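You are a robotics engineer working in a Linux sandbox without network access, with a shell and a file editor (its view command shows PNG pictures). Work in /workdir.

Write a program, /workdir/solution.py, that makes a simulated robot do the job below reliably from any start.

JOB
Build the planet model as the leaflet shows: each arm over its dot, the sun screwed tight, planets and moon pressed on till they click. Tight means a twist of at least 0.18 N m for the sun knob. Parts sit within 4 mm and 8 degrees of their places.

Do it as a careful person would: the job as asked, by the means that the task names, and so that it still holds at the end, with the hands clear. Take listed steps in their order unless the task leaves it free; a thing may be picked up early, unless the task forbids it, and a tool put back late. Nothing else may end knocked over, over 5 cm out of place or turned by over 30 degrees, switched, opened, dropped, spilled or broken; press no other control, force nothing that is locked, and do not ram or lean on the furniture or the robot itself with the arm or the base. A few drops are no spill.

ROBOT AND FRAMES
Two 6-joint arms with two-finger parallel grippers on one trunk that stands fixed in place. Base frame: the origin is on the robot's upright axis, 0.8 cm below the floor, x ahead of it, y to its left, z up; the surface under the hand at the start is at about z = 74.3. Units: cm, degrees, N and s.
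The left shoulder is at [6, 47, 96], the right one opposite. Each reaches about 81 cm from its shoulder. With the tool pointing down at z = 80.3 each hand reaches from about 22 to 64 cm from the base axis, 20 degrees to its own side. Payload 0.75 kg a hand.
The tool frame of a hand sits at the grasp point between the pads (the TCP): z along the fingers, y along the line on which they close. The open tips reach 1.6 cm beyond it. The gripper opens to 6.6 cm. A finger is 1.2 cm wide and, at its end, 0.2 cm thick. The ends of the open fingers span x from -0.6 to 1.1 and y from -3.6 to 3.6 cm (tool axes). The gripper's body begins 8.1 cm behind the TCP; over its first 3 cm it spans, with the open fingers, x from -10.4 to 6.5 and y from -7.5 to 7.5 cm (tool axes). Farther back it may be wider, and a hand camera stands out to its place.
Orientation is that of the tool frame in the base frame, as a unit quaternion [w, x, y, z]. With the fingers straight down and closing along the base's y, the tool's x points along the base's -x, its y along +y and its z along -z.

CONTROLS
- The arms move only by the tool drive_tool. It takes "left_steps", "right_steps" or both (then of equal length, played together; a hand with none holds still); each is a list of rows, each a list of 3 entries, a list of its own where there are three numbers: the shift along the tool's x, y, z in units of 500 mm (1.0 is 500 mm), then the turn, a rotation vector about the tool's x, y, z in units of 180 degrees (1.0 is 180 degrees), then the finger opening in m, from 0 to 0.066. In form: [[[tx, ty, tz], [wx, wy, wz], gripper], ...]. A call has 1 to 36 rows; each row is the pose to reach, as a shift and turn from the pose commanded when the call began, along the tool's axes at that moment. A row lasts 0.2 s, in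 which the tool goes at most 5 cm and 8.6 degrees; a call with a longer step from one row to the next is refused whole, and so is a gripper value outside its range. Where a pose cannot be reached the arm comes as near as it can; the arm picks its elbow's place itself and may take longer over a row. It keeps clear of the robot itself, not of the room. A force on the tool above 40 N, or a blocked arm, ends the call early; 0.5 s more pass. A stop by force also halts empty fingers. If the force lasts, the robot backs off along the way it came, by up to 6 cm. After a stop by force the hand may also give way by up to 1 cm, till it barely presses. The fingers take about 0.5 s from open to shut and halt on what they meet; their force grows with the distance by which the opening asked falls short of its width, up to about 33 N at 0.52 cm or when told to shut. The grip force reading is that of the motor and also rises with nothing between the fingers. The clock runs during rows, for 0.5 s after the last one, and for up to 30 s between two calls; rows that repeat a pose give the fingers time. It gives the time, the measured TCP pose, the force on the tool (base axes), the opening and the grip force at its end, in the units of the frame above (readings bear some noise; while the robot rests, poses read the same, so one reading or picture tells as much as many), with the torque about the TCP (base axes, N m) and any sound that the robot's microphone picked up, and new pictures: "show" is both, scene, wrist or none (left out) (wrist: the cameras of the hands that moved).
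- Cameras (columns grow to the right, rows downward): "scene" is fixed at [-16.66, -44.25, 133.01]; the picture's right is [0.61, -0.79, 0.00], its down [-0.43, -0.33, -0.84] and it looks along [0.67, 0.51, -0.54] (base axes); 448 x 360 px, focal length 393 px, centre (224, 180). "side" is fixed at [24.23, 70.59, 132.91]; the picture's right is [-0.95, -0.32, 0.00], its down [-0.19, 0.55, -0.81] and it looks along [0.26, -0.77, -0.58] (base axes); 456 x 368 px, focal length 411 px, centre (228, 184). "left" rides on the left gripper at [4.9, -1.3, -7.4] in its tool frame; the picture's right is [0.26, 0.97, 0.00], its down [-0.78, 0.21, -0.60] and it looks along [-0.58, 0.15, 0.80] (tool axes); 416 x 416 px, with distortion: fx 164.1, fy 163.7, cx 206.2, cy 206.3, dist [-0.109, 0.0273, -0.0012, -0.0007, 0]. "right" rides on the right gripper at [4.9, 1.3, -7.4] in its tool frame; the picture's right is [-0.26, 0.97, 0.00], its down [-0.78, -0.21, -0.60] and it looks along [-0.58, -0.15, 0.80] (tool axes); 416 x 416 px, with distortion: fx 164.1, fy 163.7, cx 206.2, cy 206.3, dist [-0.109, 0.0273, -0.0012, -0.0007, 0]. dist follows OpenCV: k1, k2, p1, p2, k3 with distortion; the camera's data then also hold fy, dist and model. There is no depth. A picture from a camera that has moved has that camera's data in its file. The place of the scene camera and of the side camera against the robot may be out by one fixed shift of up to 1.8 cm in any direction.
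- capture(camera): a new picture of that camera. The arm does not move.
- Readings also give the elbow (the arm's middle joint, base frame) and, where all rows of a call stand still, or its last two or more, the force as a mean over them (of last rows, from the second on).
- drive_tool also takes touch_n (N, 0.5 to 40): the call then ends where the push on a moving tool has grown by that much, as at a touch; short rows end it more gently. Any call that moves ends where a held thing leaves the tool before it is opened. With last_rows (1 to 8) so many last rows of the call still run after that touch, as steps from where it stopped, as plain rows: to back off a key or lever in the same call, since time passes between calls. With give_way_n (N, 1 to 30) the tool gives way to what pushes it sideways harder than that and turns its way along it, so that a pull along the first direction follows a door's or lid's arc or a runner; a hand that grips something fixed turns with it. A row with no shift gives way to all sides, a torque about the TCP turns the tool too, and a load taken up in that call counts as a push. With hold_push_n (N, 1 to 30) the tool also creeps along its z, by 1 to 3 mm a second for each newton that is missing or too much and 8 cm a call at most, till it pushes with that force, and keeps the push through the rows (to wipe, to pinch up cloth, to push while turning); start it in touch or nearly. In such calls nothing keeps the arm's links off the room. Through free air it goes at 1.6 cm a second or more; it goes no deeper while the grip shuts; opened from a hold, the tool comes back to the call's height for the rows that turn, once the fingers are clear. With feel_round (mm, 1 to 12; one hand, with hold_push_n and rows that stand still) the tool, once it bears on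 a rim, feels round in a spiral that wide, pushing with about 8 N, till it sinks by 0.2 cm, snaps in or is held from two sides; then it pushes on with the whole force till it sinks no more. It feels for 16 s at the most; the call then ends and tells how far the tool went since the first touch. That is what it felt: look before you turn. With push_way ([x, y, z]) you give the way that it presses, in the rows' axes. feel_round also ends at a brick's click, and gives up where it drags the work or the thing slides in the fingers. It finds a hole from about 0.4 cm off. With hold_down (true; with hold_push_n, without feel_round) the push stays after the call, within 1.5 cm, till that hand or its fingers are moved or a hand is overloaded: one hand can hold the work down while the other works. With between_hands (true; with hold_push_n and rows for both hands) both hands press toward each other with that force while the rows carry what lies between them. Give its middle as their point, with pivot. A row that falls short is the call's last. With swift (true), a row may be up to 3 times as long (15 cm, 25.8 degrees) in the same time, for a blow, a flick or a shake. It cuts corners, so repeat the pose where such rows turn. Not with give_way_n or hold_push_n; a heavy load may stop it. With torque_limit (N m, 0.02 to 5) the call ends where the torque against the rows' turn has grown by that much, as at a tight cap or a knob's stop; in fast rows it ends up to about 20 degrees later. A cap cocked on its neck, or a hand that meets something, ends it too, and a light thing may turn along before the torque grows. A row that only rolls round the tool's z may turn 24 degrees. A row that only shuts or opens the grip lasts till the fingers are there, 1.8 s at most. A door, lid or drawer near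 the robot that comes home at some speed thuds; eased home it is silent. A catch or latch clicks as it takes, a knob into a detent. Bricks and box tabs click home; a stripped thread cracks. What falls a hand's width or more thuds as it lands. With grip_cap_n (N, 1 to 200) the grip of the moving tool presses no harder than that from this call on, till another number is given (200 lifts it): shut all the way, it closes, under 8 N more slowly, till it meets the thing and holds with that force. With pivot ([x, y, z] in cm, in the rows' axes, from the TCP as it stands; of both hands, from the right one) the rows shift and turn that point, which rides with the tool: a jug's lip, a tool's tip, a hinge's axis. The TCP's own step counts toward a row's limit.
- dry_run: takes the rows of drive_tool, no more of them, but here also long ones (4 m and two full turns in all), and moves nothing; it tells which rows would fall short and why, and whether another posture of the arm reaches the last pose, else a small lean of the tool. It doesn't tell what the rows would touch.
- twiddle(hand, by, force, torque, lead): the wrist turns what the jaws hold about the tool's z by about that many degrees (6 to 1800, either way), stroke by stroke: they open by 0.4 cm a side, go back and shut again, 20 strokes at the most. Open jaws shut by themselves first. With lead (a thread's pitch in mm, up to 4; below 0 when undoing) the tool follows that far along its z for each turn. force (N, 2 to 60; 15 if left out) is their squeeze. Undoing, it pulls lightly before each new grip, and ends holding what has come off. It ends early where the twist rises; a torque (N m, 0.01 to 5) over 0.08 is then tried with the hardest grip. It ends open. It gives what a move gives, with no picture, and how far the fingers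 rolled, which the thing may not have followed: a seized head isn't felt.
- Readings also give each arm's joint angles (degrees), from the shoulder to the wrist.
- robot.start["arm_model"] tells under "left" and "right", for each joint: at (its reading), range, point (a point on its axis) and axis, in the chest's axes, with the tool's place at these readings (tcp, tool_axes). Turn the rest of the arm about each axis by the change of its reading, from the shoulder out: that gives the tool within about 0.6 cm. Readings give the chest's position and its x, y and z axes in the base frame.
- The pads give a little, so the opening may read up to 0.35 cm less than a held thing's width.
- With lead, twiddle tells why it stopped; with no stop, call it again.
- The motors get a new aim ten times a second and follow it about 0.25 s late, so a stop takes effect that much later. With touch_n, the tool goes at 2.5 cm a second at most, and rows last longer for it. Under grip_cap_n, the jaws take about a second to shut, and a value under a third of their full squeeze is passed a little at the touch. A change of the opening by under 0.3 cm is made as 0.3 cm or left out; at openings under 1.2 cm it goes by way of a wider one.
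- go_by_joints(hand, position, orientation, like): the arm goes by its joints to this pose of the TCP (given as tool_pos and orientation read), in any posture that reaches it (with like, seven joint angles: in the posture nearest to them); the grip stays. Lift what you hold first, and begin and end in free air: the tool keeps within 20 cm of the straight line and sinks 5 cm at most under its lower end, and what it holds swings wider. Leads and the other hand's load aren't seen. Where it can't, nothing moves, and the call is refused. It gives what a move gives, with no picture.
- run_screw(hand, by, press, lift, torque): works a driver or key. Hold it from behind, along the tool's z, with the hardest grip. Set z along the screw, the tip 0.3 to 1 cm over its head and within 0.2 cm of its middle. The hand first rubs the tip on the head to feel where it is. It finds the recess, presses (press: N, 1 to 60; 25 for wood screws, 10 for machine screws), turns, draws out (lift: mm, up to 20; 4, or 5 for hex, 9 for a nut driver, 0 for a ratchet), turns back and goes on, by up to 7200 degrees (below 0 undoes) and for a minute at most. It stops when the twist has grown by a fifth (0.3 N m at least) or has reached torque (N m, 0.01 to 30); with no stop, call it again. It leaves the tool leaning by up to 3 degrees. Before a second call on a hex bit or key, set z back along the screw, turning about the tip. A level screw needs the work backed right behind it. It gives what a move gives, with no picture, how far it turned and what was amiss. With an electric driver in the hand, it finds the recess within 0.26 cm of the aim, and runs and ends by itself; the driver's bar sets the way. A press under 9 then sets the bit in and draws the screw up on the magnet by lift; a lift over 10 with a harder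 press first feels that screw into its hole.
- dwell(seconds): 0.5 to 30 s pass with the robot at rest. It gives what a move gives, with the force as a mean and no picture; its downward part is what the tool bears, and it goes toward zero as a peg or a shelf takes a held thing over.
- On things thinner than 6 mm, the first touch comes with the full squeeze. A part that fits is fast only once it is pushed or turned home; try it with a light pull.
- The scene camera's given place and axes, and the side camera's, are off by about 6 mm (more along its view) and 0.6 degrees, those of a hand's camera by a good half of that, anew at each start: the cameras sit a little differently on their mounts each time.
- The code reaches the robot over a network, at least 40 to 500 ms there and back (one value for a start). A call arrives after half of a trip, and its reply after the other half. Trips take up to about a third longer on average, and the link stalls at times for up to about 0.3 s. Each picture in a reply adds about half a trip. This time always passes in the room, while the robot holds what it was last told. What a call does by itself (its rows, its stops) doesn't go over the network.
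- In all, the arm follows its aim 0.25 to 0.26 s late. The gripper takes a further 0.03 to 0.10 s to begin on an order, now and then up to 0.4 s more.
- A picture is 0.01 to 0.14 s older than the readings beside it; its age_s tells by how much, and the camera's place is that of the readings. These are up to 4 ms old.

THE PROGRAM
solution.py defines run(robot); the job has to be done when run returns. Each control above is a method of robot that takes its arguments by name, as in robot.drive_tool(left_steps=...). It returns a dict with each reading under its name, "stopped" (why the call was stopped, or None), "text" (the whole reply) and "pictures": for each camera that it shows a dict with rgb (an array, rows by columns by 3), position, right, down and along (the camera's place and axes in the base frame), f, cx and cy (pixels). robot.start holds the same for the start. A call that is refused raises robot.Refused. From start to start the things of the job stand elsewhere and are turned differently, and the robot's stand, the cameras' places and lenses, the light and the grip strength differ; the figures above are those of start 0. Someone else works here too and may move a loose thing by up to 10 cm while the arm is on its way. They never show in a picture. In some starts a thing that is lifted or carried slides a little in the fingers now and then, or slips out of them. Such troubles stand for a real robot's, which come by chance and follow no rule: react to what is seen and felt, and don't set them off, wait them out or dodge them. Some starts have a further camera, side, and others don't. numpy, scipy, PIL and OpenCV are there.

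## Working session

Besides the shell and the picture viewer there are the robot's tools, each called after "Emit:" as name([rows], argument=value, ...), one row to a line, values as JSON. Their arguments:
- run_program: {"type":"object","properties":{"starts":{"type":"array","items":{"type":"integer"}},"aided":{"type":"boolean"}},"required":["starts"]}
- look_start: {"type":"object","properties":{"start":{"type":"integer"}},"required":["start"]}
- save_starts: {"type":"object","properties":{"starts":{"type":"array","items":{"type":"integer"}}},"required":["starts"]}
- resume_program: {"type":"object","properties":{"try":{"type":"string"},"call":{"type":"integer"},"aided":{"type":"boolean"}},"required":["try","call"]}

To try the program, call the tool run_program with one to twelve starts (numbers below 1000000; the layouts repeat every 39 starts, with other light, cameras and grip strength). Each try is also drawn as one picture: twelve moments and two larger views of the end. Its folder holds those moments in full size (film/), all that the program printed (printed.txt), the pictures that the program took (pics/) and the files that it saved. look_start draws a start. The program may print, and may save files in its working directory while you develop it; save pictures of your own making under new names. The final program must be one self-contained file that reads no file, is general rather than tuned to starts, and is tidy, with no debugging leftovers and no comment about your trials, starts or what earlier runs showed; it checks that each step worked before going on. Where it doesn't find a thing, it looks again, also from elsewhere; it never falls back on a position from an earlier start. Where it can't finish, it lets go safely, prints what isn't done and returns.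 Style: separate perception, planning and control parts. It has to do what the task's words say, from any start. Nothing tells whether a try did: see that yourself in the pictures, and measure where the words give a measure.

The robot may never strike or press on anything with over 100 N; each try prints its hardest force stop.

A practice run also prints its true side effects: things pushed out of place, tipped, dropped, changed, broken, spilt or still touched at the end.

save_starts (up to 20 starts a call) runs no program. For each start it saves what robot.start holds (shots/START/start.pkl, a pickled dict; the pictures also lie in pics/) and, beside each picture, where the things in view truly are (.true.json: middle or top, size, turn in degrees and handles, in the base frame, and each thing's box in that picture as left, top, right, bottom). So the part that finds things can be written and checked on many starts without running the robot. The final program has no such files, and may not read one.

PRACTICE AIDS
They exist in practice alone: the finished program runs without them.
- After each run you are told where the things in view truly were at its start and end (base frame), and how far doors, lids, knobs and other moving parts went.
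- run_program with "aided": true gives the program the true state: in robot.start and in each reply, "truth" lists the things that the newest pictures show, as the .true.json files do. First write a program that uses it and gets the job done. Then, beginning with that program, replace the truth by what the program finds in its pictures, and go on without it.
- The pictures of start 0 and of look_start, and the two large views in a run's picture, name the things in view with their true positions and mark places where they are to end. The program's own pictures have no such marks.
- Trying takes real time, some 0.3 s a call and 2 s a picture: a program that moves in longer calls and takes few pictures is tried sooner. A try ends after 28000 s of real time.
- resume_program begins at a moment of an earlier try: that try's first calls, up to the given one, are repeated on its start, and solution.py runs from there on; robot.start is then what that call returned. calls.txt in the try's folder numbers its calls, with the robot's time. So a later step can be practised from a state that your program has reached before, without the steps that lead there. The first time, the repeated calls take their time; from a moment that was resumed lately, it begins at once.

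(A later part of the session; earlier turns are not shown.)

```bash
cd /workdir && cat src/i_build.py
```

```text
# ======================================================================================
# Control: building
# ======================================================================================

class Builder(Surveyor):
    """Carries out the leaflet's steps, one part after the other."""

    @staticmethod
    def follow_part(part, views, spread):
        """Bring a part's pose up to date from new pictures."""
        frame = track(part, part.pose, views, spread)
        if frame is None:
            part.lose()
            raise Setback(f"the {part} is not where it was")
        D('  fit', views[-1].index, views[-1].located, difference(frame, part.pose)) #D
        part.pose = frame

    def pick(self, part, move):
        """Go down to a part, watching it all the way, grip it and lift it."""
        hand, views, rise = move.hand, [], self.planner.rise(part, move.source)
        part.pose = move.source
        self.reach(hand, shifted(part.pose @ move.grasp, Z * rise), part.span + JAW_ROOM)
        for height in (rise, 3.5, 1.2):
            hand.settle(shifted(part.pose @ move.grasp, Z * height), 0.2)
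            views.append(self.look(hand))
            self.follow_part(part, views, spread_of(0.3, 0.03, 1.0 if part.kind == "arm" else 0.01, 3))
        hand.settle(part.pose @ move.grasp, 0.06)
        D('  at', difference(hand.tool, part.pose @ move.grasp), hand.force) #D
        hand.set_opening(0)
        D('  closed', hand.width, difference(hand.tool, part.pose @ move.grasp)) #D
        hand.load, hand.hold, hand.clicked = part, squared(part, inverse(hand.tool) @ part.pose), False
        hand.glide(shifted(hand.tool, Z * rise))
        self.check_hold(hand)

    def check_hold(self, hand):
        """See how the part lies in the fingers now, for it may have slid."""
        part, view = hand.load, self.look(hand)
        if not hand.gripping:
            raise Setback(f"the {part} is not in the fingers")
        tool = view.pose @ inverse(hand.mount)
        part.pose = track_load(part, tool @ hand.hold, view)
        D('  hold', view.index, view.located, difference(part.pose, tool @ hand.hold), hand.width, TR(part)) #D
        hand.hold = inverse(tool) @ part.pose

    def release(self, hand, rise):
        """Open the fingers and take the hand straight up."""
        part = hand.load
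        part.pose = hand.tool @ hand.hold
        hand.set_opening(part.span + JAW_ROOM)
        hand.load = None
        hand.glide(shifted(hand.tool, Z * rise))

    def set_down(self, part, move):
        """Put the held part down, so that it can be taken in another way."""
        hand = move.hand
        self.reach(hand, shifted(move.target, 6 * Z) @ inverse(hand.hold))
        for height in (5, 0.6):
            hand.settle(shifted(move.target, Z * height) @ inverse(hand.hold), 0.2)
            self.check_hold(hand)
        hand.glide(shifted(move.target, -0.25 * Z) @ inverse(hand.hold), 0.3, learn=0)
        self.release(hand, 6)
        part.pose[2, 3] = move.target[2, 3]
        self.look(hand) #D
        D('  put', TR(part)) #D

    def thread(self, part, move):
        """Slide the held arm or collar down the post."""
        hand, dial = move.hand, self.scene.dial
        seat, bottom = inverse(dial.pose) @ move.target, move.target[2, 3] - part.foot

        def tool_at(height):
            return shifted(dial.pose @ seat, Z * (height - bottom)) @ inverse(hand.hold)

        self.reach(hand, tool_at(POST_TOP + 2))
        for height in (POST_TOP + 0.4, POST_TOP + 0.3, POST_TOP - 1.2):
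            self.check_hold(hand)
            hand.settle(tool_at(height))
        for height in list(np.arange(POST_SHOULDER - 0.3, bottom + 0.5, -2.0)) + [bottom]:
            for force in (0, 3, 8, 14):
                hand.glide(tool_at(height), 0.4, learn=0, push=-force * Z)
                D('  down %.1f' % (height - bottom), force, difference(hand.tool @ hand.hold, tool_at(height) @ hand.hold), hand.force) #D
                if hand.tool[2, 3] - tool_at(height)[2, 3] < 0.8:
                    break
        hand.glide(tool_at(bottom), 0.4, learn=0, push=-7 * Z)
        D('  home', difference(hand.tool @ hand.hold, dial.pose @ seat), hand.force) #D
        miss = difference(hand.tool, tool_at(bottom))
        if length(miss[:2]) > 0.55 or not -0.55 < miss[2] < 0.8:
            raise Setback(f"the {part} does not come to rest on the post")
        self.release(hand, POST_TOP + 2 - bottom)
        part.pose, part.fitted = dial.pose @ seat, True
        self.follow_part(part, [self.look(hand)], spread_of(0.1, 0.1, 1, 2))
        self.check_seat(part)
        D('  end', TR(part), TR(dial), dial.pose[:2, 3]) #D

    def check_seat(self, part):
        """Accept an arm or the collar that is seen on the post if it is well down and over its dot."""
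        seat = self.scene.seat(part)
        miss = difference(part.pose, seat)
        part.fitted = part.fast = miss[2] < 0.6 and (part.kind == "collar" or abs(miss[5]) < 8)
        if part.fast:
            part.pose = seat

    def engage(self, hand, rest):
        """Feel for the pin with light touches, till the held part sinks over it to the pose rest()."""
        def tool_at(offset):
            return shifted(rest(), offset) @ inverse(hand.hold)

        def miss():
            return difference(hand.tool @ hand.hold, rest())[:3]

        touches = []
        hand.settle(tool_at(1.1 * Z), 0.15)
        for _ in range(10):
            self.check_hold(hand)
            above = hand.dipped(hand.posture(tool_at(np.r_[next_probe(touches), 0.55])), -0.35)
            hand.settle(hand.calibration.tool(above), 0.07, 8)
            _a = miss() #D
            hand.dip(miss()[2])
            _b = miss() #D
            hand.bear_down(3)
            touches.append(miss()[:2])
            _c = miss() #D
            if -0.4 < miss()[2] < 0.4:
                hand.glide(tool_at(np.r_[touches[-1] / 2, -0.05]), learn=0, push=-4 * Z)
            D('  peck', len(touches), _a, _b, _c, miss()) #D
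            if hand.clicked or (length(miss()[:2]) < 0.33 and -0.35 < miss()[2] < 0.24):
                return
            hand.dip(miss()[2] - 1.1)
        raise Setback(f"the {hand.load} does not go over its pin")

    def start_screw(self, knob, move):
        """Set the held knob on the tip of the post."""
        hand, seat = move.hand, inverse(self.scene.dial.pose) @ move.target
        self.reach(hand, shifted(move.target, 3.5 * Z) @ inverse(hand.hold))
        self.engage(hand, lambda: shifted(self.scene.dial.pose @ seat, Z * THREAD_LENGTH))
        self.release(hand, 4)
        knob.fitted = True

    def tighten(self, knob):
        """Turn the knob clockwise, stroke by stroke, until the twist stops the hand.

        It counts as tight only when a fresh, slow stroke is stopped at once.
        """
        dial, seat = self.scene.dial, self.scene.seat(knob)[:3, 3]
        knob.depth = 0.2
        hand, grasp, angles = self.planner.sweep(knob)

        def knob_at(angle):
            return pose(np.r_[dial.pose[:2, 3], knob.pose[2, 3]], turn(Z * angle))

        def circle_round(bearings, grip, **manner):
            hand.follow([hand.posture(knob_at(angle) @ grip) for angle in bearings], **manner)

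        middle = len(angles) // 2
        self.reach(hand, shifted(knob_at(angles[middle]) @ grasp, 4 * Z), knob.span + JAW_ROOM)
        self.look(hand)
        hand.settle(knob_at(angles[middle]) @ grasp, 0.2)
        circle_round(angles[middle::-1], grasp)
        for turned in range(0, 10 * 360, angles[0] - angles[-1]):
            self.look(hand)
            hand.settle(knob_at(angles[0]) @ grasp, 0.12, 3)
            hand.set_opening(0)
            if hand.width < knob.radius:
                knob.lose()
                raise Setback(f"the {knob} is not on the post")
            grip = inverse(knob_at(angles[0])) @ hand.tool
            slow = np.linspace(angles[0], angles[4], 10)[1:]
            push = np.r_[np.clip(4 * (seat - dial.pose[:3, 3])[:2], -3, 3), -2.5]
            for bearings in [angles[1:]] if turned else [slow, angles[5:]]:
                try:
                    circle_round(bearings, grip, learn=0, push=push, torque_limit=0.22)
                except Setback as stop:
                    D('  turned', turned, bearings is slow, hand.reply[hand.side + '_torque'], TR(knob), TR(dial)) #D
                    knob.fast = bearings is slow and "torque" in str(stop)
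                    hand.set_opening(knob.span + JAW_ROOM)
                    return self.recover()
            knob.pose[2, 3] = max(knob.pose[2, 3] - SCREW_PITCH * (angles[0] - angles[-1]) / 360, seat[2])
            hand.set_opening(knob.span + JAW_ROOM)
            circle_round(angles[-2::-1], grasp)
        raise Setback(f"the {knob} does not get tight")

    def set_on_pin(self, ball, move):
        """Find the held ball's pin and leave the ball on it."""
        hand, scene, views = move.hand, self.scene, []
        above = shifted(move.target, 4.5 * Z) @ inverse(hand.hold)
        for tool in self.planner.peeks(hand, above, move.target[:3, 3] - Z * ball.foot):
            self.reach(hand, tool)
            views.append(self.look(hand))
        pin = find_pin(scene.arm_of(ball).pose, scene.pin_offset(ball), views)
        if pin is None:
            raise Setback(f"the pin for the {ball} is not to be seen")
        seat = pose(pin[:3, 3] + Z * ball.foot, move.target[:3, :3])
        hand.glide(above)
        self.engage(hand, lambda: shifted(seat, Z * CLICK_TRAVEL))
        self.release(hand, 4)
        ball.pose, ball.fitted, ball.fast = seat, True, hand.clicked

    def press(self, ball):
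        """Press straight down on the ball with the shut fingertips, harder each time, till it clicks."""
        hand, tool = self.planner.touch(ball)
        touch, hand.clicked = inverse(ball.pose) @ tool, False
        self.reach(hand, shifted(tool, 3 * Z), ball.span + JAW_ROOM)
        self.follow_part(ball, [self.look(hand)], spread_of(0.1, 0.03, 0.01, 0.01))
        hand.set_opening(0)
        try:
            for force in (13, 17, 21, 25):
                hand.settle(shifted(ball.pose @ touch, 0.7 * Z), 0.1)
                hand.dip(difference(hand.tool, ball.pose @ touch)[2] - 0.1)
                for share in (0.2, 1):
                    hand.bear_down(share * force)
                    D('  push %.0f' % (share * force), difference(hand.tool, ball.pose @ touch), hand.force, hand.width) #D
                    if length(difference(hand.tool, ball.pose @ touch)[:3]) > 0.8 and not hand.clicked:
                        ball.lose()
                        raise Setback(f"the fingertips do not meet the {ball}")
                hand.dip(-0.8)
                if hand.clicked:
                    return hand.glide(shifted(hand.tool, 3.5 * Z))
            raise Setback(f"the {ball} does not click")
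        finally:
            ball.fast = hand.clicked

    def recover(self):
        """After a setback, take note of what was dropped and bring the hands clear."""
        if not all(hand.in_step for hand in self.hands):
            for hand in self.hands:  # A stop sets the commanded poses of both arms to the measured ones.
                hand.command, hand.in_step = hand.joints, False
        for hand in self.hands:
            if hand.load is not None and not hand.gripping:
                hand.load.pose = hand.tool @ hand.hold
                hand.load.lose()
                hand.load = None
            for _ in range(12):
                higher = hand.calibration.joints(shifted(hand.tool, 1.5 * Z))
                if hand.tool[2, 3] > POST_TOP + 6 or self.planner.strain(hand, higher) == np.inf:
                    break
                hand.follow([higher], learn=0)
            if not hand.in_step:
                hand.jump(hand.idle_command(hand.joints))

    def advance(self, part, troubled):
        """Take the next step that a part needs."""
        loose = part.pose is not None and not part.fitted and all(hand.load is None for hand in self.hands)
        if loose and (troubled or part.kind != "arm" or tilt(part.pose) > LEVEL):
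            self.inspect(part)
        if part.pose is None:
            self.search(part)
        if part.pose is None:
            raise Blocked(f"the {part} is nowhere to be seen")
        if part.fitted:
            return {"knob": self.tighten, "ball": self.press}.get(part.kind, self.check_seat)(part)
        move, final = self.planner.next_move(part)
        D(part, move.hand.side, 'lean %.0f yb %.0f cost %.1f' % (np.degrees(np.arcsin(move.grasp[2, 0])), bearing(move.grasp[:, 1]), move.cost), final, move.hand.reply['clock']) #D
        if move.hand.load is None:
            self.pick(part, move)
        steps = {"arm": self.thread, "collar": self.thread, "knob": self.start_screw, "ball": self.set_on_pin}
        return (steps[part.kind] if final else self.set_down)(part, move)

    def fit(self, part):
        """Bring a part to its seat and make it fast, trying again after setbacks."""
        troubled, blocks = False, 0
        for _ in range(24):
            try:
                if troubled:
                    self.recover()
                if part.fast or blocks > 2:
                    return
                self.advance(part, troubled)
                troubled = False
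            except Setback as setback:
                print(f"Setback: {setback}")
                SAVE(self, f'{part.name}{part.kind}{_}') #D
                troubled, blocks = True, blocks + isinstance(setback, Blocked)

    def build(self):
        """Fit the parts in their order. Only a ball can be left out without barring the rest."""
        self.survey()
        for part in self.scene.parts:
            SAVE(self, part.name + part.kind) #D
            self.fit(part)
            if not part.fast:
                if part.kind != "ball":
                    return
                self.stand_clear()

    def stand_clear(self):
        """Put down what is still held and park both hands."""
        self.recover()
        for hand in self.hands:
            if hand.load is not None:
                self.set_down(hand.load, self.planner.way_down(hand))
        for hand in self.hands:
            self.make_room(hand)


def run(robot):
    builder = Builder(robot)
    for stage in (builder.build, builder.stand_clear):
        try:
            stage()
        except Setback as setback:
            print(f"Stopped: {setback}")
    undone = [str(part) for part in builder.scene.parts if not part.fast]
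    print("Not done: " + ", ".join(undone) if undone else "The planet model is built.")
```

```bash
cd /workdir && cat src/f_plan.py
```

```text
# ======================================================================================
# Planning
# ======================================================================================

OPEN, PAD_MIDDLE, JAW_ROOM = 6.6, 0.37, 1.2
DECK = np.concatenate([beads([x, -56, z], [x, 56, z], 3.5) for x, z in ((15.5, 83), (15.5, 79), (10.5, 83))]
                      + [[[6, y, 94, 10] for y in (-47, 47)]])
SWEEP = np.array([1.1, 1.1, 0.8, 0.35, 0.35, 0.22])  # How far a degree of each joint may move the gripper.
GRIPPER_BODY = np.array([[[-2.7, -7.5, -9.8], [2.7, 7.5, -8.1]],
                         [[-3.5, -4.5, -21.0], [3.5, 4.5, -9.8]],
                         [[-11.2, -2.3, -14.0], [-6.0, 2.3, -9.5]],
                         [[-7.0, -2.3, -16.0], [-3.5, 2.3, -10.5]]])
GRIPPER_SPHERES = np.array([[0, 3.5, 0, 2], [0, -3.5, 0, 2], [0, 4.6, -4, 3], [0, -4.6, -4, 3],
                            [0, 4.5, -9, 4.2], [0, -4.5, -9, 4.2], [5.4, 0, -8.3, 3], [-8.4, 0, -12, 4.4],
                            [0, 0, -13, 6], [0, 0, -19, 6]])


def aim(heading, lean):
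    """The tool's rotation with the fingers leaning toward a bearing, the camera on top."""
    return turn(Z * heading) @ turn(Y * (180 - lean)) @ turn(Z * 180)


def squared(part, hold):
    """The part's pose in the tool's frame once the pads have shut on it."""
    rotation = hold[:3, :3]
    if not part.round:
        across = bearing(rotation[1])
        if part.kind == "arm" and abs(wrap(across, 60)) < 15:
            across -= wrap(across, 60)
        rotation = swing(rotation @ spoke(across), Y) @ rotation
    return pose(hold[:3, 3] * [1, 0, 1], rotation)


def next_probe(touches):
    """The offset at which a hole is likeliest to be found, after these touches have missed it."""
    spots = np.array(list(product(np.linspace(-0.3, 0.3, 21), repeat=2)))
    odds = (1 + (length(spots) / 0.14) ** 2) ** -2.5
    for touch in touches:
        odds *= 1 - 0.9 * np.exp(-(length(spots - touch) / 0.09) ** 2)
    return spots[(np.exp(-(cdist(spots, spots) / 0.09) ** 2) @ odds).argmax()]


def box_gaps(points, boxes):
    """The distances of points from boxes (least and greatest corner)."""
    return length(np.maximum(np.maximum(boxes[:, 0] - points[:, None], points[:, None] - boxes[:, 1]), 0))


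@lru_cache
def gripper_shape(width):
    """Boxes that hold the gripper, and its outermost corners with the room that each needs."""
    levels = [-8.1, -5.2, -4, -3, -2, -1.2, -0.5, 0.1, 0.6, 1.0, 1.3, 1.6]
    sections = np.array([[finger_corners(z, width, side) for z in levels] for side in (-1, 1)])
    slabs = np.concatenate([sections[:, 1:], sections[:, :-1]], 2).reshape(-1, 8, 3)
    corners = [[*corner, 0.6] for box in GRIPPER_BODY for corner in product(*box.T)]
    corners += [[*corner, 0] for corner in sections.reshape(-1, 3)]
    return np.r_[GRIPPER_BODY, np.stack([slabs.min(1), slabs.max(1)], 1)], np.array(corners)


class Scene:
    """What is known of the table."""

    def __init__(self):
        self.parts, self.dial, self.leaflet = make_parts(), make_dial(), make_leaflet()
        self.mat = np.array([[-100, -100, -MAT_THICKNESS], [100, 100, 0]])
        self.clutter = np.zeros((0, 4))

    def obstacles(self, without=None):
        things = [thing for thing in self.parts + [self.dial, self.leaflet]
                  if thing.pose is not None and thing is not without]
        return np.concatenate([thing.spheres() for thing in things] + [self.clutter])

    def headroom(self, points):
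        """How far points are from the table, the mat and the dial's plate."""
        beyond = np.c_[length(points[:, :2] - self.dial.pose[:2, 3]) - DIAL_RADIUS, points[:, 2] - DIAL_TOP]
        return np.min([points[:, 2] + MAT_THICKNESS, box_gaps(points, self.mat[None])[:, 0],
                       length(np.maximum(beyond, 0))], 0)

    def move_dial(self, frame):
        """Take note of the dial's new pose; what is fitted goes with it."""
        for part in self.parts:
            if part.fitted:
                part.pose = frame @ inverse(self.dial.pose) @ part.pose
        self.dial.pose = frame

    def arm_of(self, ball):
        return self.parts[list(ARMS).index("earth" if ball.name == "moon" else ball.name)]

    def pin_offset(self, ball):
        """Where a ball's pin is on its arm."""
        arm = self.arm_of(ball)
        return np.array([ARMS[arm.name][1][ball.name == "moon"], 0, CUP_TOP - hub_height(arm.name)])

    def seat(self, part):
        """The part's pose in the finished model."""
        if part.kind == "arm":
            return spun(shifted(self.dial.pose, Z * hub_height(part.name)), ARMS[part.name][0])
        if part.kind == "ball":
            return self.arm_of(part).pose @ pose(self.pin_offset(part) + Z * part.foot)
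        return shifted(self.dial.pose, Z * (POST_SHOULDER + COLLAR_HEIGHT * part.round + part.foot))


Move = namedtuple("Move", "cost hand grasp source target")


class Planner:
    """Chooses hands, grasps and ways. A grasp is the tool's pose in the part's frame."""

    def __init__(self, scene, hands):
        self.scene, self.hands = scene, hands
        self.random, self.thorough = np.random.default_rng(0), False

    def surroundings(self, hand, without=None, parked=False):
        """Spheres over all that a hand must avoid: the things, the robot's deck, and the
        other arm where it is, or else parked."""
        base = hand.calibration.base()
        other, = (other for other in self.hands if other is not hand)
        joints = other.home if parked else other.joints
        pivots = apply(base, other.linkage.chain(joints)[0])
        return np.r_[placed(base, DECK), beads(pivots[2], pivots[3], 6.0),
                     placed(other.calibration.tool(joints), GRIPPER_SPHERES), self.scene.obstacles(without)]

    def clearance(self, hand, tool, width, spheres):
        """The gripper's least distance from the spheres; nearness to the table counts less."""
        boxes, corners = gripper_shape(round(width, 1))
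        camera = apply(hand.mount, -Z)
        corners = placed(tool, np.r_[corners, [[*camera, 2.5]]])
        room = 6 * (self.scene.headroom(corners[:, :3]) - corners[:, 3]).min()
        if room < 0:
            return room
        local = apply(inverse(tool), spheres[:, :3])
        near = box_gaps(local, np.array([[boxes[:, 0].min(0), boxes[:, 1].max(0)]]))[:, 0] < spheres[:, 3] + 3
        gaps = np.minimum(box_gaps(local[near], boxes).min(1), length(local[near] - camera) - 1.5) - spheres[near, 3]
        return gaps.min(initial=min(room, 3))

    @staticmethod
    def load_clearance(load, spheres, axes=3):
        """The least gap between two sets of spheres; with two axes, as seen from above."""
        near = spheres[length(spheres[:, :3] - load[0, :3]) < spheres[:, 3] + 20]
        return (cdist(load[:, :axes], near[:, :axes]) - load[:, 3:] - near[:, 3]).min(initial=3)

    @staticmethod
    def strain(hand, joints):
        """The cost of a posture; infinite near a joint's limit, a straight elbow or wrist."""
        if joints is None:
            return np.inf
        low, high = hand.linkage.limits.T
        margins = np.minimum(joints - np.maximum(low, [-110, -90, 20, -125, 6, -180]),
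                             np.minimum(high, [110, 90, 160, 125, 180, 180]) - joints)
        return np.inf if margins.min() < 2 else np.square([3, 3, 3, 3, 5, 3] / margins).sum() + (34 / joints[2]) ** 5

    def descent_cost(self, hand, tool, widths, spheres, rise):
        """The cost of going straight down to a pose and up again, with the fingers at these widths."""
        cost, room = 0.0, 3.0
        for height in (0, rise):
            cost += self.strain(hand, hand.calibration.joints(shifted(tool, Z * height)))
            if cost == np.inf:
                return cost
        for height, width in product([0, 0.6, *np.arange(1.5, rise + 1, 1.5)], widths):
            room = min(room, self.clearance(hand, shifted(tool, Z * height), width, spheres))
            if room < 0.15:
                return np.inf
        return cost + 0.6 / room

    def station_cost(self, hand, part, frame, grasp, spheres, rise):
        """The cost of taking a part from frame, or of leaving it there."""
        widths = [part.span + JAW_ROOM]
        if part.kind == "ball":
            widths, spheres = widths + [part.span], spheres + [0, 0, 0.25, 0]
        elif part.kind == "arm":
            spheres = np.r_[spheres, part.spheres(frame)[length(part.body[:, :3]) > HUB_FLAT]]
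        return self.descent_cost(hand, frame @ grasp, widths, spheres, rise)

    @staticmethod
    def rise(part, frame):
        """How far a part has to go straight up to be free of the model or of its neighbours."""
        return max(POST_TOP + part.foot + 2 - frame[2, 3], 4) if frame[2, 3] - part.foot > DIAL_TOP + 0.6 else 6

    @staticmethod
    def grasp_with(part, frame, rotation):
        """The grasp of a part at frame by a tool so turned, high enough to clear the ground."""
        pad = np.array([PAD_MIDDLE, 0, part.depth])
        tip_drop = ((pad - finger_corners(1.6, 0, 1)[::2]) @ rotation[2]).max()
        lift = max(tip_drop + 0.2 - part.rest_height(frame), 0)
        return inverse(frame) @ pose(frame[:3, 3] + Z * lift - rotation @ pad, rotation)

    def grasps(self, part, frame):
        """The grasps of a part, with their costs. Best is a lean that has the camera above
        the part, and a hub taken by its flats."""
        leans = range(-48, 46, 3) if self.thorough else (-45, -35, -25, -12, 0, 12, 22, 30, 35, 40)
        if part.round and tilt(frame) > LEVEL:
            headings = bearing(frame[:3, 2]) + np.arange(0, 360, 15 if self.thorough else 30)
        else:
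            frame, headings = pose(), (-150, -60, -30, 0, 30, 60, 150, 180) if part.kind == "arm" else (0,)
        for heading, lean in product(headings, leans):
            cost = 3 * np.tanh(((lean - 32) / 25) ** 2) + 1.5 * (part.kind == "arm" and heading % 60 == 0)
            yield cost, self.grasp_with(part, frame, aim(heading, lean))

    def variants(self, part, frame, grasp):
        """The poses that are the same as this one for a part that is round about its z,
        and that have the jaws about level and the fingers pointing down."""
        if part.kind == "arm":
            return [frame]
        frames = [spun(frame, angle) for angle in range(0, 360, 5 if self.thorough else 15)]
        return [frame for frame in frames if abs(frame[2] @ grasp[:, 1]) < 0.2 and frame[2] @ grasp[:, 2] < -0.5]

    def stations(self, hand, part, frames, grasp, spheres):
        costs = [self.station_cost(hand, part, frame, grasp, spheres, self.rise(part, frame)) for frame in frames]
        return [(cost, frame, hand.calibration.joints(frame @ grasp))
                for cost, frame in zip(costs, frames) if cost < np.inf]

    def holds(self, part, frame):
        """For each hand and grasp that can get at the part there: cost, hand, grasp, stations."""
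        result = []
        for hand in self.hands:
            spheres = self.surroundings(hand, part, parked=True)
            for cost, grasp in self.grasps(part, frame):
                frames = [frame] if part.round and tilt(frame) > LEVEL else self.variants(part, frame, grasp)
                stations = self.stations(hand, part, frames, grasp, spheres)
                result += [(cost, hand, grasp, stations)] * bool(stations)
        return result

    @staticmethod
    def present_hold(hand):
        return 0, hand, inverse(hand.hold), [(0, hand.load.pose, hand.joints)]

    def link(self, part, holds, frame):
        """The cheapest move from one of the holds to frame, or None."""
        moves, spheres = [], {hand: self.surroundings(hand, part, parked=True) for hand in self.hands}
        for cost, hand, grasp, stations in holds:
            ends = self.stations(hand, part, self.variants(part, frame, grasp), grasp, spheres[hand])
            moves += [Move(cost + a + b + np.square((p - q) / 250).sum(), hand, grasp, source, target)
                      for (a, source, p), (b, target, q) in product(stations, ends)]
        return min(moves, key=lambda move: move.cost, default=None)

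    def free_places(self, part, slant, count):
        """Poses at which a part, tilted by slant, can be set down on the mat or the dial."""
        spheres, (low, high), centre = self.scene.obstacles(part), self.scene.mat, self.scene.dial.pose[:3, 3]
        for place in self.random.normal(centre - 5 * X, [11, 16, 0], (count, 3)):
            on_dial = length(place - centre) < DIAL_RADIUS
            frame = pose(place, turn(Z * self.random.uniform(0, 360)) @ turn(Y * slant))
            frame = shifted(frame, Z * (part.rest_height(frame) + on_dial * DIAL_TOP))
            load = part.spheres(frame)
            if on_dial:
                borne = length(load[:, :2] - centre[:2]).max() < DIAL_RADIUS - 1.5 and not slant
            else:
                margin = 5 if part.round and tilt(part.pose) > LEVEL else 2
                borne = ((load[:, :2] > low[:2] + margin) & (load[:, :2] < high[:2] - margin)).all()
            if borne and self.load_clearance(load, spheres[spheres[:, 2] > 2 * on_dial - 1], 2) > 1:
                yield frame

    def tip_up(self, ball, angle, place):
        """The move that tips a toppled ball up by an angle where it lies, or None."""
        frame = place @ pose(rotation=turn(-Y * angle))
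        frame = shifted(frame, Z * (ball.rest_height(frame) - ball.rest_height(place)))
        return self.link(ball, self.holds(ball, place), frame)

    def rolling_risk(self, place):
        """The cost of leaving a ball where it could roll off the dial or the mat."""
        margin = np.abs(self.scene.mat[:, :2] - place[:2, 3]).min()
        return 40 / (4 if length(place[:2, 3] - self.scene.dial.pose[:2, 3]) < DIAL_RADIUS else margin) ** 2

    def relays(self, part, holds, slant, onward):
        """A few moves to free places, each with its cost and that of the move onward from there."""
        options = []
        for count, place in enumerate(self.free_places(part, slant, 2500)):
            first = self.link(part, holds, place)
            second = first and onward(place)
            if second:
                options.append((first.cost + second.cost + part.round * self.rolling_risk(place), first))
            if count * len(options) > (30 if slant else 250) or count > (60 if slant else 400):
                break
        return options

    def ways(self, part):
        """The moves with which a part may go on, each with its cost and whether it ends at the seat.

        A part that is tilted is first stood up, a toppled ball by as many turns as it takes.
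        One that is still held after a setback may have shifted, and is better gripped anew.
        """
        held = [self.present_hold(hand) for hand in self.hands if hand.load is part]
        seat, holds = self.scene.seat(part), held or self.holds(part, part.pose)
        tilted = tilt(part.pose) > LEVEL
        direct = None if tilted else self.link(part, holds, seat)
        options = [(direct.cost + (100 if held else -6), direct)] if direct else []
        endings = self.holds(part, seat) if holds and not (options and options[0][0] < 1) else []
        if endings:
            options += self.relays(part, holds, 0, partial(self.link, part, endings))
            if tilted or self.thorough:
                options = options or self.relays(part, holds, 0, partial(self.link, part, holds))
            for slant, angle in ((72, 72), (115, 43)) if tilted and part.round else ():
                options = options or self.relays(part, holds, slant, partial(self.tip_up, part, angle))
        return [(cost, move, move is direct) for cost, move in options]

    def next_move(self, part):
        """The move that brings a part to its seat, or else on its way there, and which of the two it is."""
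        for self.thorough in (False, True):
            options = self.ways(part)
            if options:
                return min(options, key=lambda option: option[0])[1:]
        raise Blocked(f"there is no way to bring the {part} to its seat")

    def way_down(self, hand):
        """A move that puts a hand's load down anywhere."""
        for slant in (0, 72):
            for place in self.free_places(hand.load, slant, 1000):
                if move := self.link(hand.load, [self.present_hold(hand)], place):
                    return move
        raise Blocked(f"there is no place to put the {hand.load}")

    def sweep(self, knob):
        """The hand, the grasp and the bearings of the best clockwise stroke round the knob."""
        strokes = []
        for hand, lean in product(self.hands, (-55, -45, -32, -15, 0, 30, 50)):
            spheres, grasp = self.surroundings(hand, knob, parked=True), self.grasp_with(knob, pose(), aim(0, lean))
            angles, worth, roll = [], 0, None
            for angle in range(360, -360, -7):
                frame = pose(knob.pose[:3, 3], turn(Z * angle))
                cost = self.station_cost(hand, knob, frame, grasp, spheres, 0)
                last, roll = roll, hand.calibration.joints(frame @ grasp)[5] if cost < 4 else None
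                if last is None or roll is None or abs(roll - last) > 20:
                    angles, worth = [], 0
                if roll is not None:
                    angles, worth = angles + [angle], worth + 2 - cost
                    strokes.append((worth, hand, grasp, angles))
                if worth < 0:
                    angles, worth = [], 0
        if not strokes:
            raise Blocked(f"no hand can turn the {knob}")
        return max(strokes, key=lambda stroke: stroke[0])[1:]

    def touch(self, ball):
        """The best hand and pose to press on the top of a ball with the fingertips."""
        offers, top = [], ball.pose[:3, 3] + ball.radius * Z
        for hand in self.hands:
            spheres = self.surroundings(hand, ball, parked=True)
            for heading, lean in product(range(0, 360, 15), (-56, -48, -40, -25, 0, 25, 40, 48, 56)):
                rotation, tip = aim(heading, lean), [np.interp(-lean, (-25, 25), FINGER[-1, 1:3]), 0, FINGER[-1, 0]]
                tool = pose(top - rotation @ tip, rotation)
                cost = (self.descent_cost(hand, tool, [0], spheres, 4) + (lean / 25) ** 2 + self.random.uniform(0, 0.3)
                        + self.descent_cost(hand, shifted(tool, 3 * Z), [ball.span + JAW_ROOM], spheres, 0))
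                offers.append((cost + length(difference(tool, hand.tool)) / 200, hand, tool))
        cost, hand, tool = min(offers, key=lambda offer: offer[0])
        if cost == np.inf:
            raise Blocked(f"no hand can press on the {ball}")
        return hand, tool

    def viewpoint(self, hand, point, elevations, distances, shun=()):
        """The joints of a free posture from which the hand's camera sees a point, as near as
        may be, and not along the directions to shun; None if there is none."""
        spheres, offers = self.surroundings(hand), []
        screens = spheres[length(spheres[:, :3] - point) > 2.5]
        for heading, elevation, distance, glance in product(range(0, 360, 20), elevations, distances, (-8, 12, 36, 56)):
            rotation = aim(heading, glance + elevation - 90)
            sight = rotation @ unit(turn(-Y * glance)[:, 2] + 0.1 * hand.sign * Y)
            tool = pose(point - distance * sight - rotation @ hand.mount[:3, 3], rotation)
            joints = hand.calibration.joints(tool)
            cost = self.strain(hand, joints) + distance / 4 + sum(5 * max(sight @ way, 0) ** 2 for way in shun)
            if cost < np.inf and self.scene.headroom(tool[None, :3, 3])[0] > 3:
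                offers.append((cost + np.abs(joints - hand.joints).sum() / 200, tool, joints, sight))
        for _, tool, joints, sight in sorted(offers, key=lambda offer: offer[0]):
            if (self.clearance(hand, tool, OPEN, spheres) > 1.5
                    and self.load_clearance(np.array(beads(point - 2 * sight, point - 14 * sight, 0.5)), screens) > 0):
                return joints
        return None

    def peeks(self, hand, tool, point):
        """Two poses near tool from which the camera sees a point past the fingers and their load."""
        spheres, offers = self.surroundings(hand, hand.load), []
        for shift in product(np.arange(-4, 4.1), np.arange(-4, 4.1), [0]):
            near = shifted(tool, shift)
            eye = apply(near, hand.mount[:3, 3])
            sight = np.array(beads(point + 2 * unit(eye - point), eye, 0.6))
            if (self.strain(hand, hand.calibration.joints(near)) < np.inf
                    and box_gaps(apply(inverse(near), sight[:, :3]), gripper_shape(round(hand.width, 1))[0]).min() > 0.6
                    and self.load_clearance(sight, np.r_[spheres, hand.load.spheres(near @ hand.hold)]) > 0
                    and self.clearance(hand, near, hand.width, spheres) > 0.8):
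                offers.append((length(shift), unit(eye - point), near))
        pairs = [(min(length(p - q), 0.35) - 0.03 * (a + b), [first, second])
                 for (a, p, first), (b, q, second) in product(offers, offers)]
        return max(pairs, key=lambda pair: pair[0], default=(0, [tool]))[1]

    def route(self, hand, goal, opening=None):
        """Joint waypoints that take a hand, with what it holds, to goal through free air.
        At the first of them the fingers have room to change to a new opening."""
        spheres, opening = self.surroundings(hand, hand.load), opening or hand.width

        def room(joints, width=opening):
            tool = hand.calibration.tool(joints)
            gap = min(self.scene.headroom(tool[None, :3, 3])[0] - 2, self.clearance(hand, tool, width, spheres))
            if hand.load is None:
                return gap
            load = hand.load.spheres(tool @ hand.hold)
            return min(gap, self.load_clearance(load, spheres), (self.scene.headroom(load[:, :3]) - load[:, 3]).min())

        def free(path, margin, width=opening):
            return all(room(joints, width) >= margin for start, end in zip(path, path[1:])
                       for joints in np.linspace(start, end, int(np.abs(end - start) @ SWEEP / 1.5) + 2))

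        def raised(joints, height):
            higher = hand.calibration.joints(shifted(hand.calibration.tool(joints), Z * height))
            return joints if self.strain(hand, higher) == np.inf or abs(higher[5] - joints[5]) > 90 else higher

        def exits(joints, width):
            """The roomy postures above this one that can be reached from it."""
            tight, above = min(margin, room(joints, width) - 0.1), [raised(joints, z) for z in (0, 5, 10, 16)]
            return [higher for higher in above if free([joints, higher], tight, width)
                    and all(room(higher, between) >= margin for between in np.linspace(width, opening, 3))]

        margin = np.clip(0.8 * min(room(hand.joints, hand.width), room(goal)), 0.1, 1.8)
        ends = list(product(exits(hand.joints, hand.width), exits(goal, opening))) if room(goal) > -0.1 else []
        ends.sort(key=lambda pair: sum(hand.calibration.tool(joints)[2, 3] for joints in pair))
        for first, last in ends:
            if free([first, last], margin):
                return [first, last, goal]
        for _, (first, last) in zip(range(160), cycle(ends)):
            via = hand.home + self.random.normal(0, [15, 8, 8, 10, 15, 0])
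            via[0] += self.random.uniform() * ((first[0] + last[0]) / 2 - via[0])
            path = [first, np.r_[via[:5], first[5]], np.r_[via[:5], last[5]], last]
            if free(path, margin):
                return path + [goal]
        raise Setback(f"no free way for the {hand.side} hand")
```

```bash
cd /workdir && cat src/h_watch.py && cat dev/x_common.py dev/rec.py dev/x_r.py dev/x_t.py mk.sh dg.sh dev/r.sh
```

```text
# ======================================================================================
# Control: looking round
# ======================================================================================

class Surveyor:
    """Takes the hands' cameras about and keeps the scene up to date."""

    # Places of the left hand from the dial's middle, with heading and lean; the right mirrors them.
    TOUR = [((-10, 6, 20), 100, -10), ((-6, 12, 24), 180, 0), ((0, 18, 19), 70, -10), ((-10, 20, 18), 225, 0),
            ((-8, 24, 20), 180, 0), ((-4, 26, 20), 135, 0), ((0, 30, 19), 90, 0), ((3, 30, 18), 270, 0),
            ((-19, 28, 22), 200, 0), ((-20, 10, 24), 130, 0), ((-18, 20, 22), 80, 0)]

    def __init__(self, robot):
        self.robot, self.scene = robot, Scene()
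        self.hands = [Hand(robot, side, pose([-50, 0, -74.3])) for side in ("left", "right")]
        self.planner = Planner(self.scene, self.hands)

    def look(self, hand):
        """A new picture; where it shows enough printed lines, they calibrate the arm."""
        view, dial = hand.picture(), self.scene.dial
        view.pose, spread = hand.calibration.predict(hand.joints, hand.mount)
        fix = locate(view, spread, None if dial.pose is None else dial.pose[:2, 3])
        view.located = fix is not None
        view.mask_gripper(view.pose @ inverse(hand.mount), hand.width)
        if view.located:
            hand.calibration.correct(hand.joints, hand.mount, view.pose, fix.information)
            self.scene.clutter = weeded(self.scene.clutter, view)
            if fix.centre is not None:
                yaw = find_dial_yaw(fix.centre, [view], 0 if dial.pose is None else bearing(dial.pose[:3, 0]))
                self.scene.move_dial(pose(np.r_[fix.centre, 0], turn(Z * yaw)))
        return view

    def tour(self, hand):
        """Pictures of the hand's half of the table, from above all that stands on it."""
        views = []
        for place, heading, lean in self.TOUR:
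            middle = np.zeros(3) if self.scene.dial.pose is None else self.scene.dial.pose[:3, 3]
            tool = pose(middle + np.multiply(place, [1, hand.sign, 1]), aim(heading * hand.sign, lean))
            while (joints := hand.calibration.joints(tool)) is None or joints[2] < 30:
                tool = shifted(tool, [-1, hand.sign, 0])
            hand.follow([joints])
            views.append(self.look(hand))
        hand.follow([hand.home])
        return views

    def survey(self):
        """Calibrate both hands and find the dial, the leaflet, the mat and the parts."""
        scene, views = self.scene, []
        for hand in self.hands:
            hand.jump(hand.home)
        for hand in self.hands:
            seen = self.tour(hand)
            mean = View(dict(self.robot.start["pictures"][hand.side], rgb=np.mean([v.rgb for v in seen], 0)))
            mean.pose = hand.mount
            hand.remount(fit_mount(mean, hand.width))
            for view in seen:
                view.mask_gripper(view.pose @ inverse(hand.mount), hand.width)
            views += [view for view in seen if view.located]
        if scene.dial.pose is None:
            raise Setback("the dial was not found")
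        centre = scene.dial.pose[:2, 3]
        scene.move_dial(pose(np.r_[centre, 0], turn(Z * find_dial_yaw(centre, best_views(views, np.r_[centre, 0])))))
        mosaic = Mosaic(views, centre + [-30, -44], centre + [36, 44])
        scene.leaflet.pose, scene.mat = find_leaflet(scene.leaflet, mosaic), find_mat(mosaic)
        for part, frame in find_parts(scene, mosaic, GROUNDS[:2]).items():
            part.pose = frame
        scene.clutter = find_clutter(scene, mosaic)
        for part in scene.parts:
            if part.pose is None:
                self.search(part)

    def views_of(self, point, elevations, nearest):
        """Pictures of a point from different sides, taken by the nearer hand."""
        hand = min(self.hands, key=lambda hand: length(apply(hand.calibration.base(), hand.linkage.shoulder) - point))
        views = []
        self.make_room(hand)
        for elevation in elevations:
            joints = self.planner.viewpoint(hand, point, (elevation, elevation - 12), nearest * 1.2 ** np.arange(5),
                                            [unit(point - view.position) for view in views])
            if joints is not None:
                self.travel(hand, joints, OPEN)
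                views.append(self.look(hand))
        return views

    def inspect(self, part):
        """Look closely at how a part stands or lies; it is lost if it is not there."""
        views = self.views_of(part.pose[:3, 3], [88, 55, 55, 55], 11.5)
        located = [view for view in views if view.located]
        trusted = located if len(located) > 1 else views
        frame = track(part, fit_any_way(part, part.pose, trusted), trusted, spread_of(0.3, 0.3, 0.01, 0.01))
        D('  inspect', part, frame is not None and (difference(frame, part.pose), frame[2, 3], tilt(frame)), [view.index for view in views], len(located), TR(part)) #D
        if frame is None:
            part.lose()
        else:
            part.pose = grounded(part, find_axis(part, frame, views) if part.round else frame)

    def search(self, part):
        """Look for a part where it last was, in its seat or on the table, then all over the table."""
        scene, seat, last = self.scene, self.scene.seat, part.last_place
        spots = [scene.dial.pose[:2, 3] + shift for shift in product((12, -12), (-30, 30, -11, 11))]
        if last is not None:
            spots = sorted(spots + [last[:2]], key=lambda spot: length(spot - last[:2]))
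            if last[2] > POST_FOOT and length(seat(part)[:2, 3] - last[:2]) < 4:
                views = self.views_of(seat(part)[:3, 3], [60] * 3, 14)
                part.pose = track(part, seat(part), views, spread_of(0.2, 0.3, 1, 3))
                part.fitted = part.pose is not None
                D('  on seat?', part.fitted and difference(part.pose, seat(part)), TR(part)) #D
        mirages = []
        while spots and part.pose is None:
            spot = spots.pop(0)
            views = [view for view in self.views_of(np.r_[spot, DIAL_TOP], [72] * 4, 16) if view.located]
            mosaic = Mosaic(views, spot - 17, spot + 17)
            while views and (found := find_parts(scene, mosaic, GROUNDS, mirages)):
                for missing, frame in found.items():
                    missing.pose = frame
                    D('  found', missing, frame[:3, 3], last, 'tilt %.0f' % tilt(frame), TR(missing), [view.index for view in views]) #D
                    self.inspect(missing)
                    if missing.pose is None:
                        mirages.append([*frame[:3, 3], 1])

    def make_room(self, hand):
        """Park the other hand."""
        for other in self.hands:
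            if other is not hand and other.load is None and np.abs(other.joints - other.home)[:3].max() > 5:
                other.follow(self.planner.route(other, np.r_[other.home[:5], other.joints[5]]))

    def travel(self, hand, joints, opening=None):
        """Take a hand to joints through free air, and its fingers to an opening on the way."""
        self.make_room(hand)
        path = self.planner.route(hand, joints, opening)
        if opening not in (None, hand.opening):
            hand.follow([path.pop(0)])
            hand.set_opening(opening)
        hand.follow(path)

    def reach(self, hand, tool, opening=None):
        self.travel(hand, hand.posture(tool), opening)

def observe(S,h,point,shun=(),el=(0,8,16),ds=(11,14,18,23)):
    o,=[o for o in S.hands if o is not h];o.opening=6.6
    q=S.planner.viewpoint(o,point,el,ds,shun)
    if q is None: print('no viewpoint');return
    o.follow(S.planner.route(o,q));v=S.look(o);print('  obs',v.index,v.located,point-v.position);return v
def extra(h): return {k:v for k,v in h.reply.items() if not k.startswith(('left','right','chest','text','clock','pictures','truth','stopped'))}
def hover(S,p,m):
    h=m.hand;S.reach(h,shifted(m.target,Z*3.5)@inverse(h.hold))
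    for z in (1.5,1.4):
        S.check_hold(h);h.settle(shifted(m.target,Z*z)@inverse(h.hold),.05)
    p.pose=h.tool@h.hold;pt=p.pose[:3,3]-Z*p.foot
    v=observe(S,h,pt)
    if v: observe(S,h,pt,[unit(pt-v.position)])
    return m

# ---- development recorder ----
import pickle as _pk, time as _time, traceback as _tb, sys as _sys
np.set_printoptions(precision=2, suppress=True, linewidth=170)
_VIEWS=[];D=print
class _Rec:
    def __init__(s, robot): s._r = robot; s.start = robot.start; s.Refused = robot.Refused; s.log = [('start', {}, robot.start)]; s.truth={}
    def __getattr__(s, name):
        if name.startswith('__'): raise AttributeError(name)
        def f(**k):
            try: r = getattr(s._r, name)(**k)
            except s.Refused as e: s.log.append((name, k, str(e))); raise
            if r.get('truth') and name=='capture':
                T=r['truth'];T=T.get('things',T) if isinstance(T,dict) else T
                for t in T: s.truth[t['name']]=t
            s.log.append((name, k, r)); return r
        return f
_look=Surveyor.look
def _look2(s,hand):
    v=_look(s,hand);v.index=len(_VIEWS)
    _VIEWS.append(dict({k:x for k,x in v.__dict__.items() if k!='tones'},rgb=v.rgb.astype(np.uint8),side=hand.side,mount=hand.mount,width=hand.width,hold=hand.hold,load=str(hand.load),call=len(REC.log)-1,
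        poses={str(t):t.pose for t in s.scene.parts+[s.scene.dial,s.scene.leaflet]},truth=dict(REC.truth),by=_sys._getframe(1).f_code.co_name,base=hand.calibration.base()))
    return v
Surveyor.look=_look2
def TR(p):
    t=REC.truth.get(str(p));return t and (t['centre'],t['yaw'],t['tilt'],t['foot_top_z'])
class _P(_pk.Pickler):
    def persistent_id(s,o):
        if o is REC: return 'REC'
        if isinstance(o,type) and globals().get(o.__name__) is o and o.__module__==__name__: return o.__name__
class _U(_pk.Unpickler):
    def persistent_load(s,k): return globals()[k]
def SAVE(o,name):
    with open(f'ck_{name}.pkl','wb') as f: _P(f).dump(o)
    print('checkpoint',name,'call',sum(not isinstance(r,str) for _,_,r in REC.log)-1)
def LOAD(path): return _U(open(path,'rb')).load()
_run = run
def run(robot):
    global REC
    REC = _Rec(robot); t = _time.time()
    try: _run(REC)
    except Exception: _tb.print_exc(file=_sys.stdout); print('CRASH')
    finally:
        _pk.dump(REC.log, open('log.pkl', 'wb')); _pk.dump(_VIEWS, open('views.pkl', 'wb')); print('real', round(_time.time() - t), 'cpu', round(_time.process_time()), 'views', len(_VIEWS)); print(' ' * 2600)

def resume(robot,path,name):
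    S=LOAD(path);fresh={str(p):p for p in make_parts()}
    for p in S.scene.parts:
        for k,v in fresh[str(p)].__dict__.items():
            if k in('body','edges') or k not in p.__dict__: setattr(p,k,v)
    S.scene.dial.body=make_dial().body
    for h in S.hands: h.read(dict(h.reply,**robot.start))
    for p in S.scene.parts:
        if not p.fast: SAVE(S,p.name+p.kind);S.fit(p)
    return S
_sop=Builder.set_on_pin
def _sop2(self,ball,move):
    h=move.hand
    if not getattr(ball,'faked',0) and np.random.default_rng().uniform()<.5:
        ball.faked=1;h.hold=h.hold@pose(rotation=turn(5*spoke(np.random.default_rng().uniform(0,360))));print('FAKE TILT')
    _sop(self,ball,move)
Builder.set_on_pin=_sop2
cd /workdir
if [ "$1" = final ]; then cat src/*.py | grep -v '#D$' > solution.py; else cat src/*.py dev/x_common.py $1 dev/rec.py > solution.py; fi
python3 -m py_compile solution.py
sh /workdir/pr.sh $1 | grep -v '^  [^!]\|checkpoint\|True\|^real\|snap\|torque grew\|FAKE' | cut -c1-130 | uniq -c
cd /workdir/dev; PYTHONPATH=.:$PYTHONPATH OMP_NUM_THREADS=1 OPENBLAS_NUM_THREADS=1 python "$@"
```

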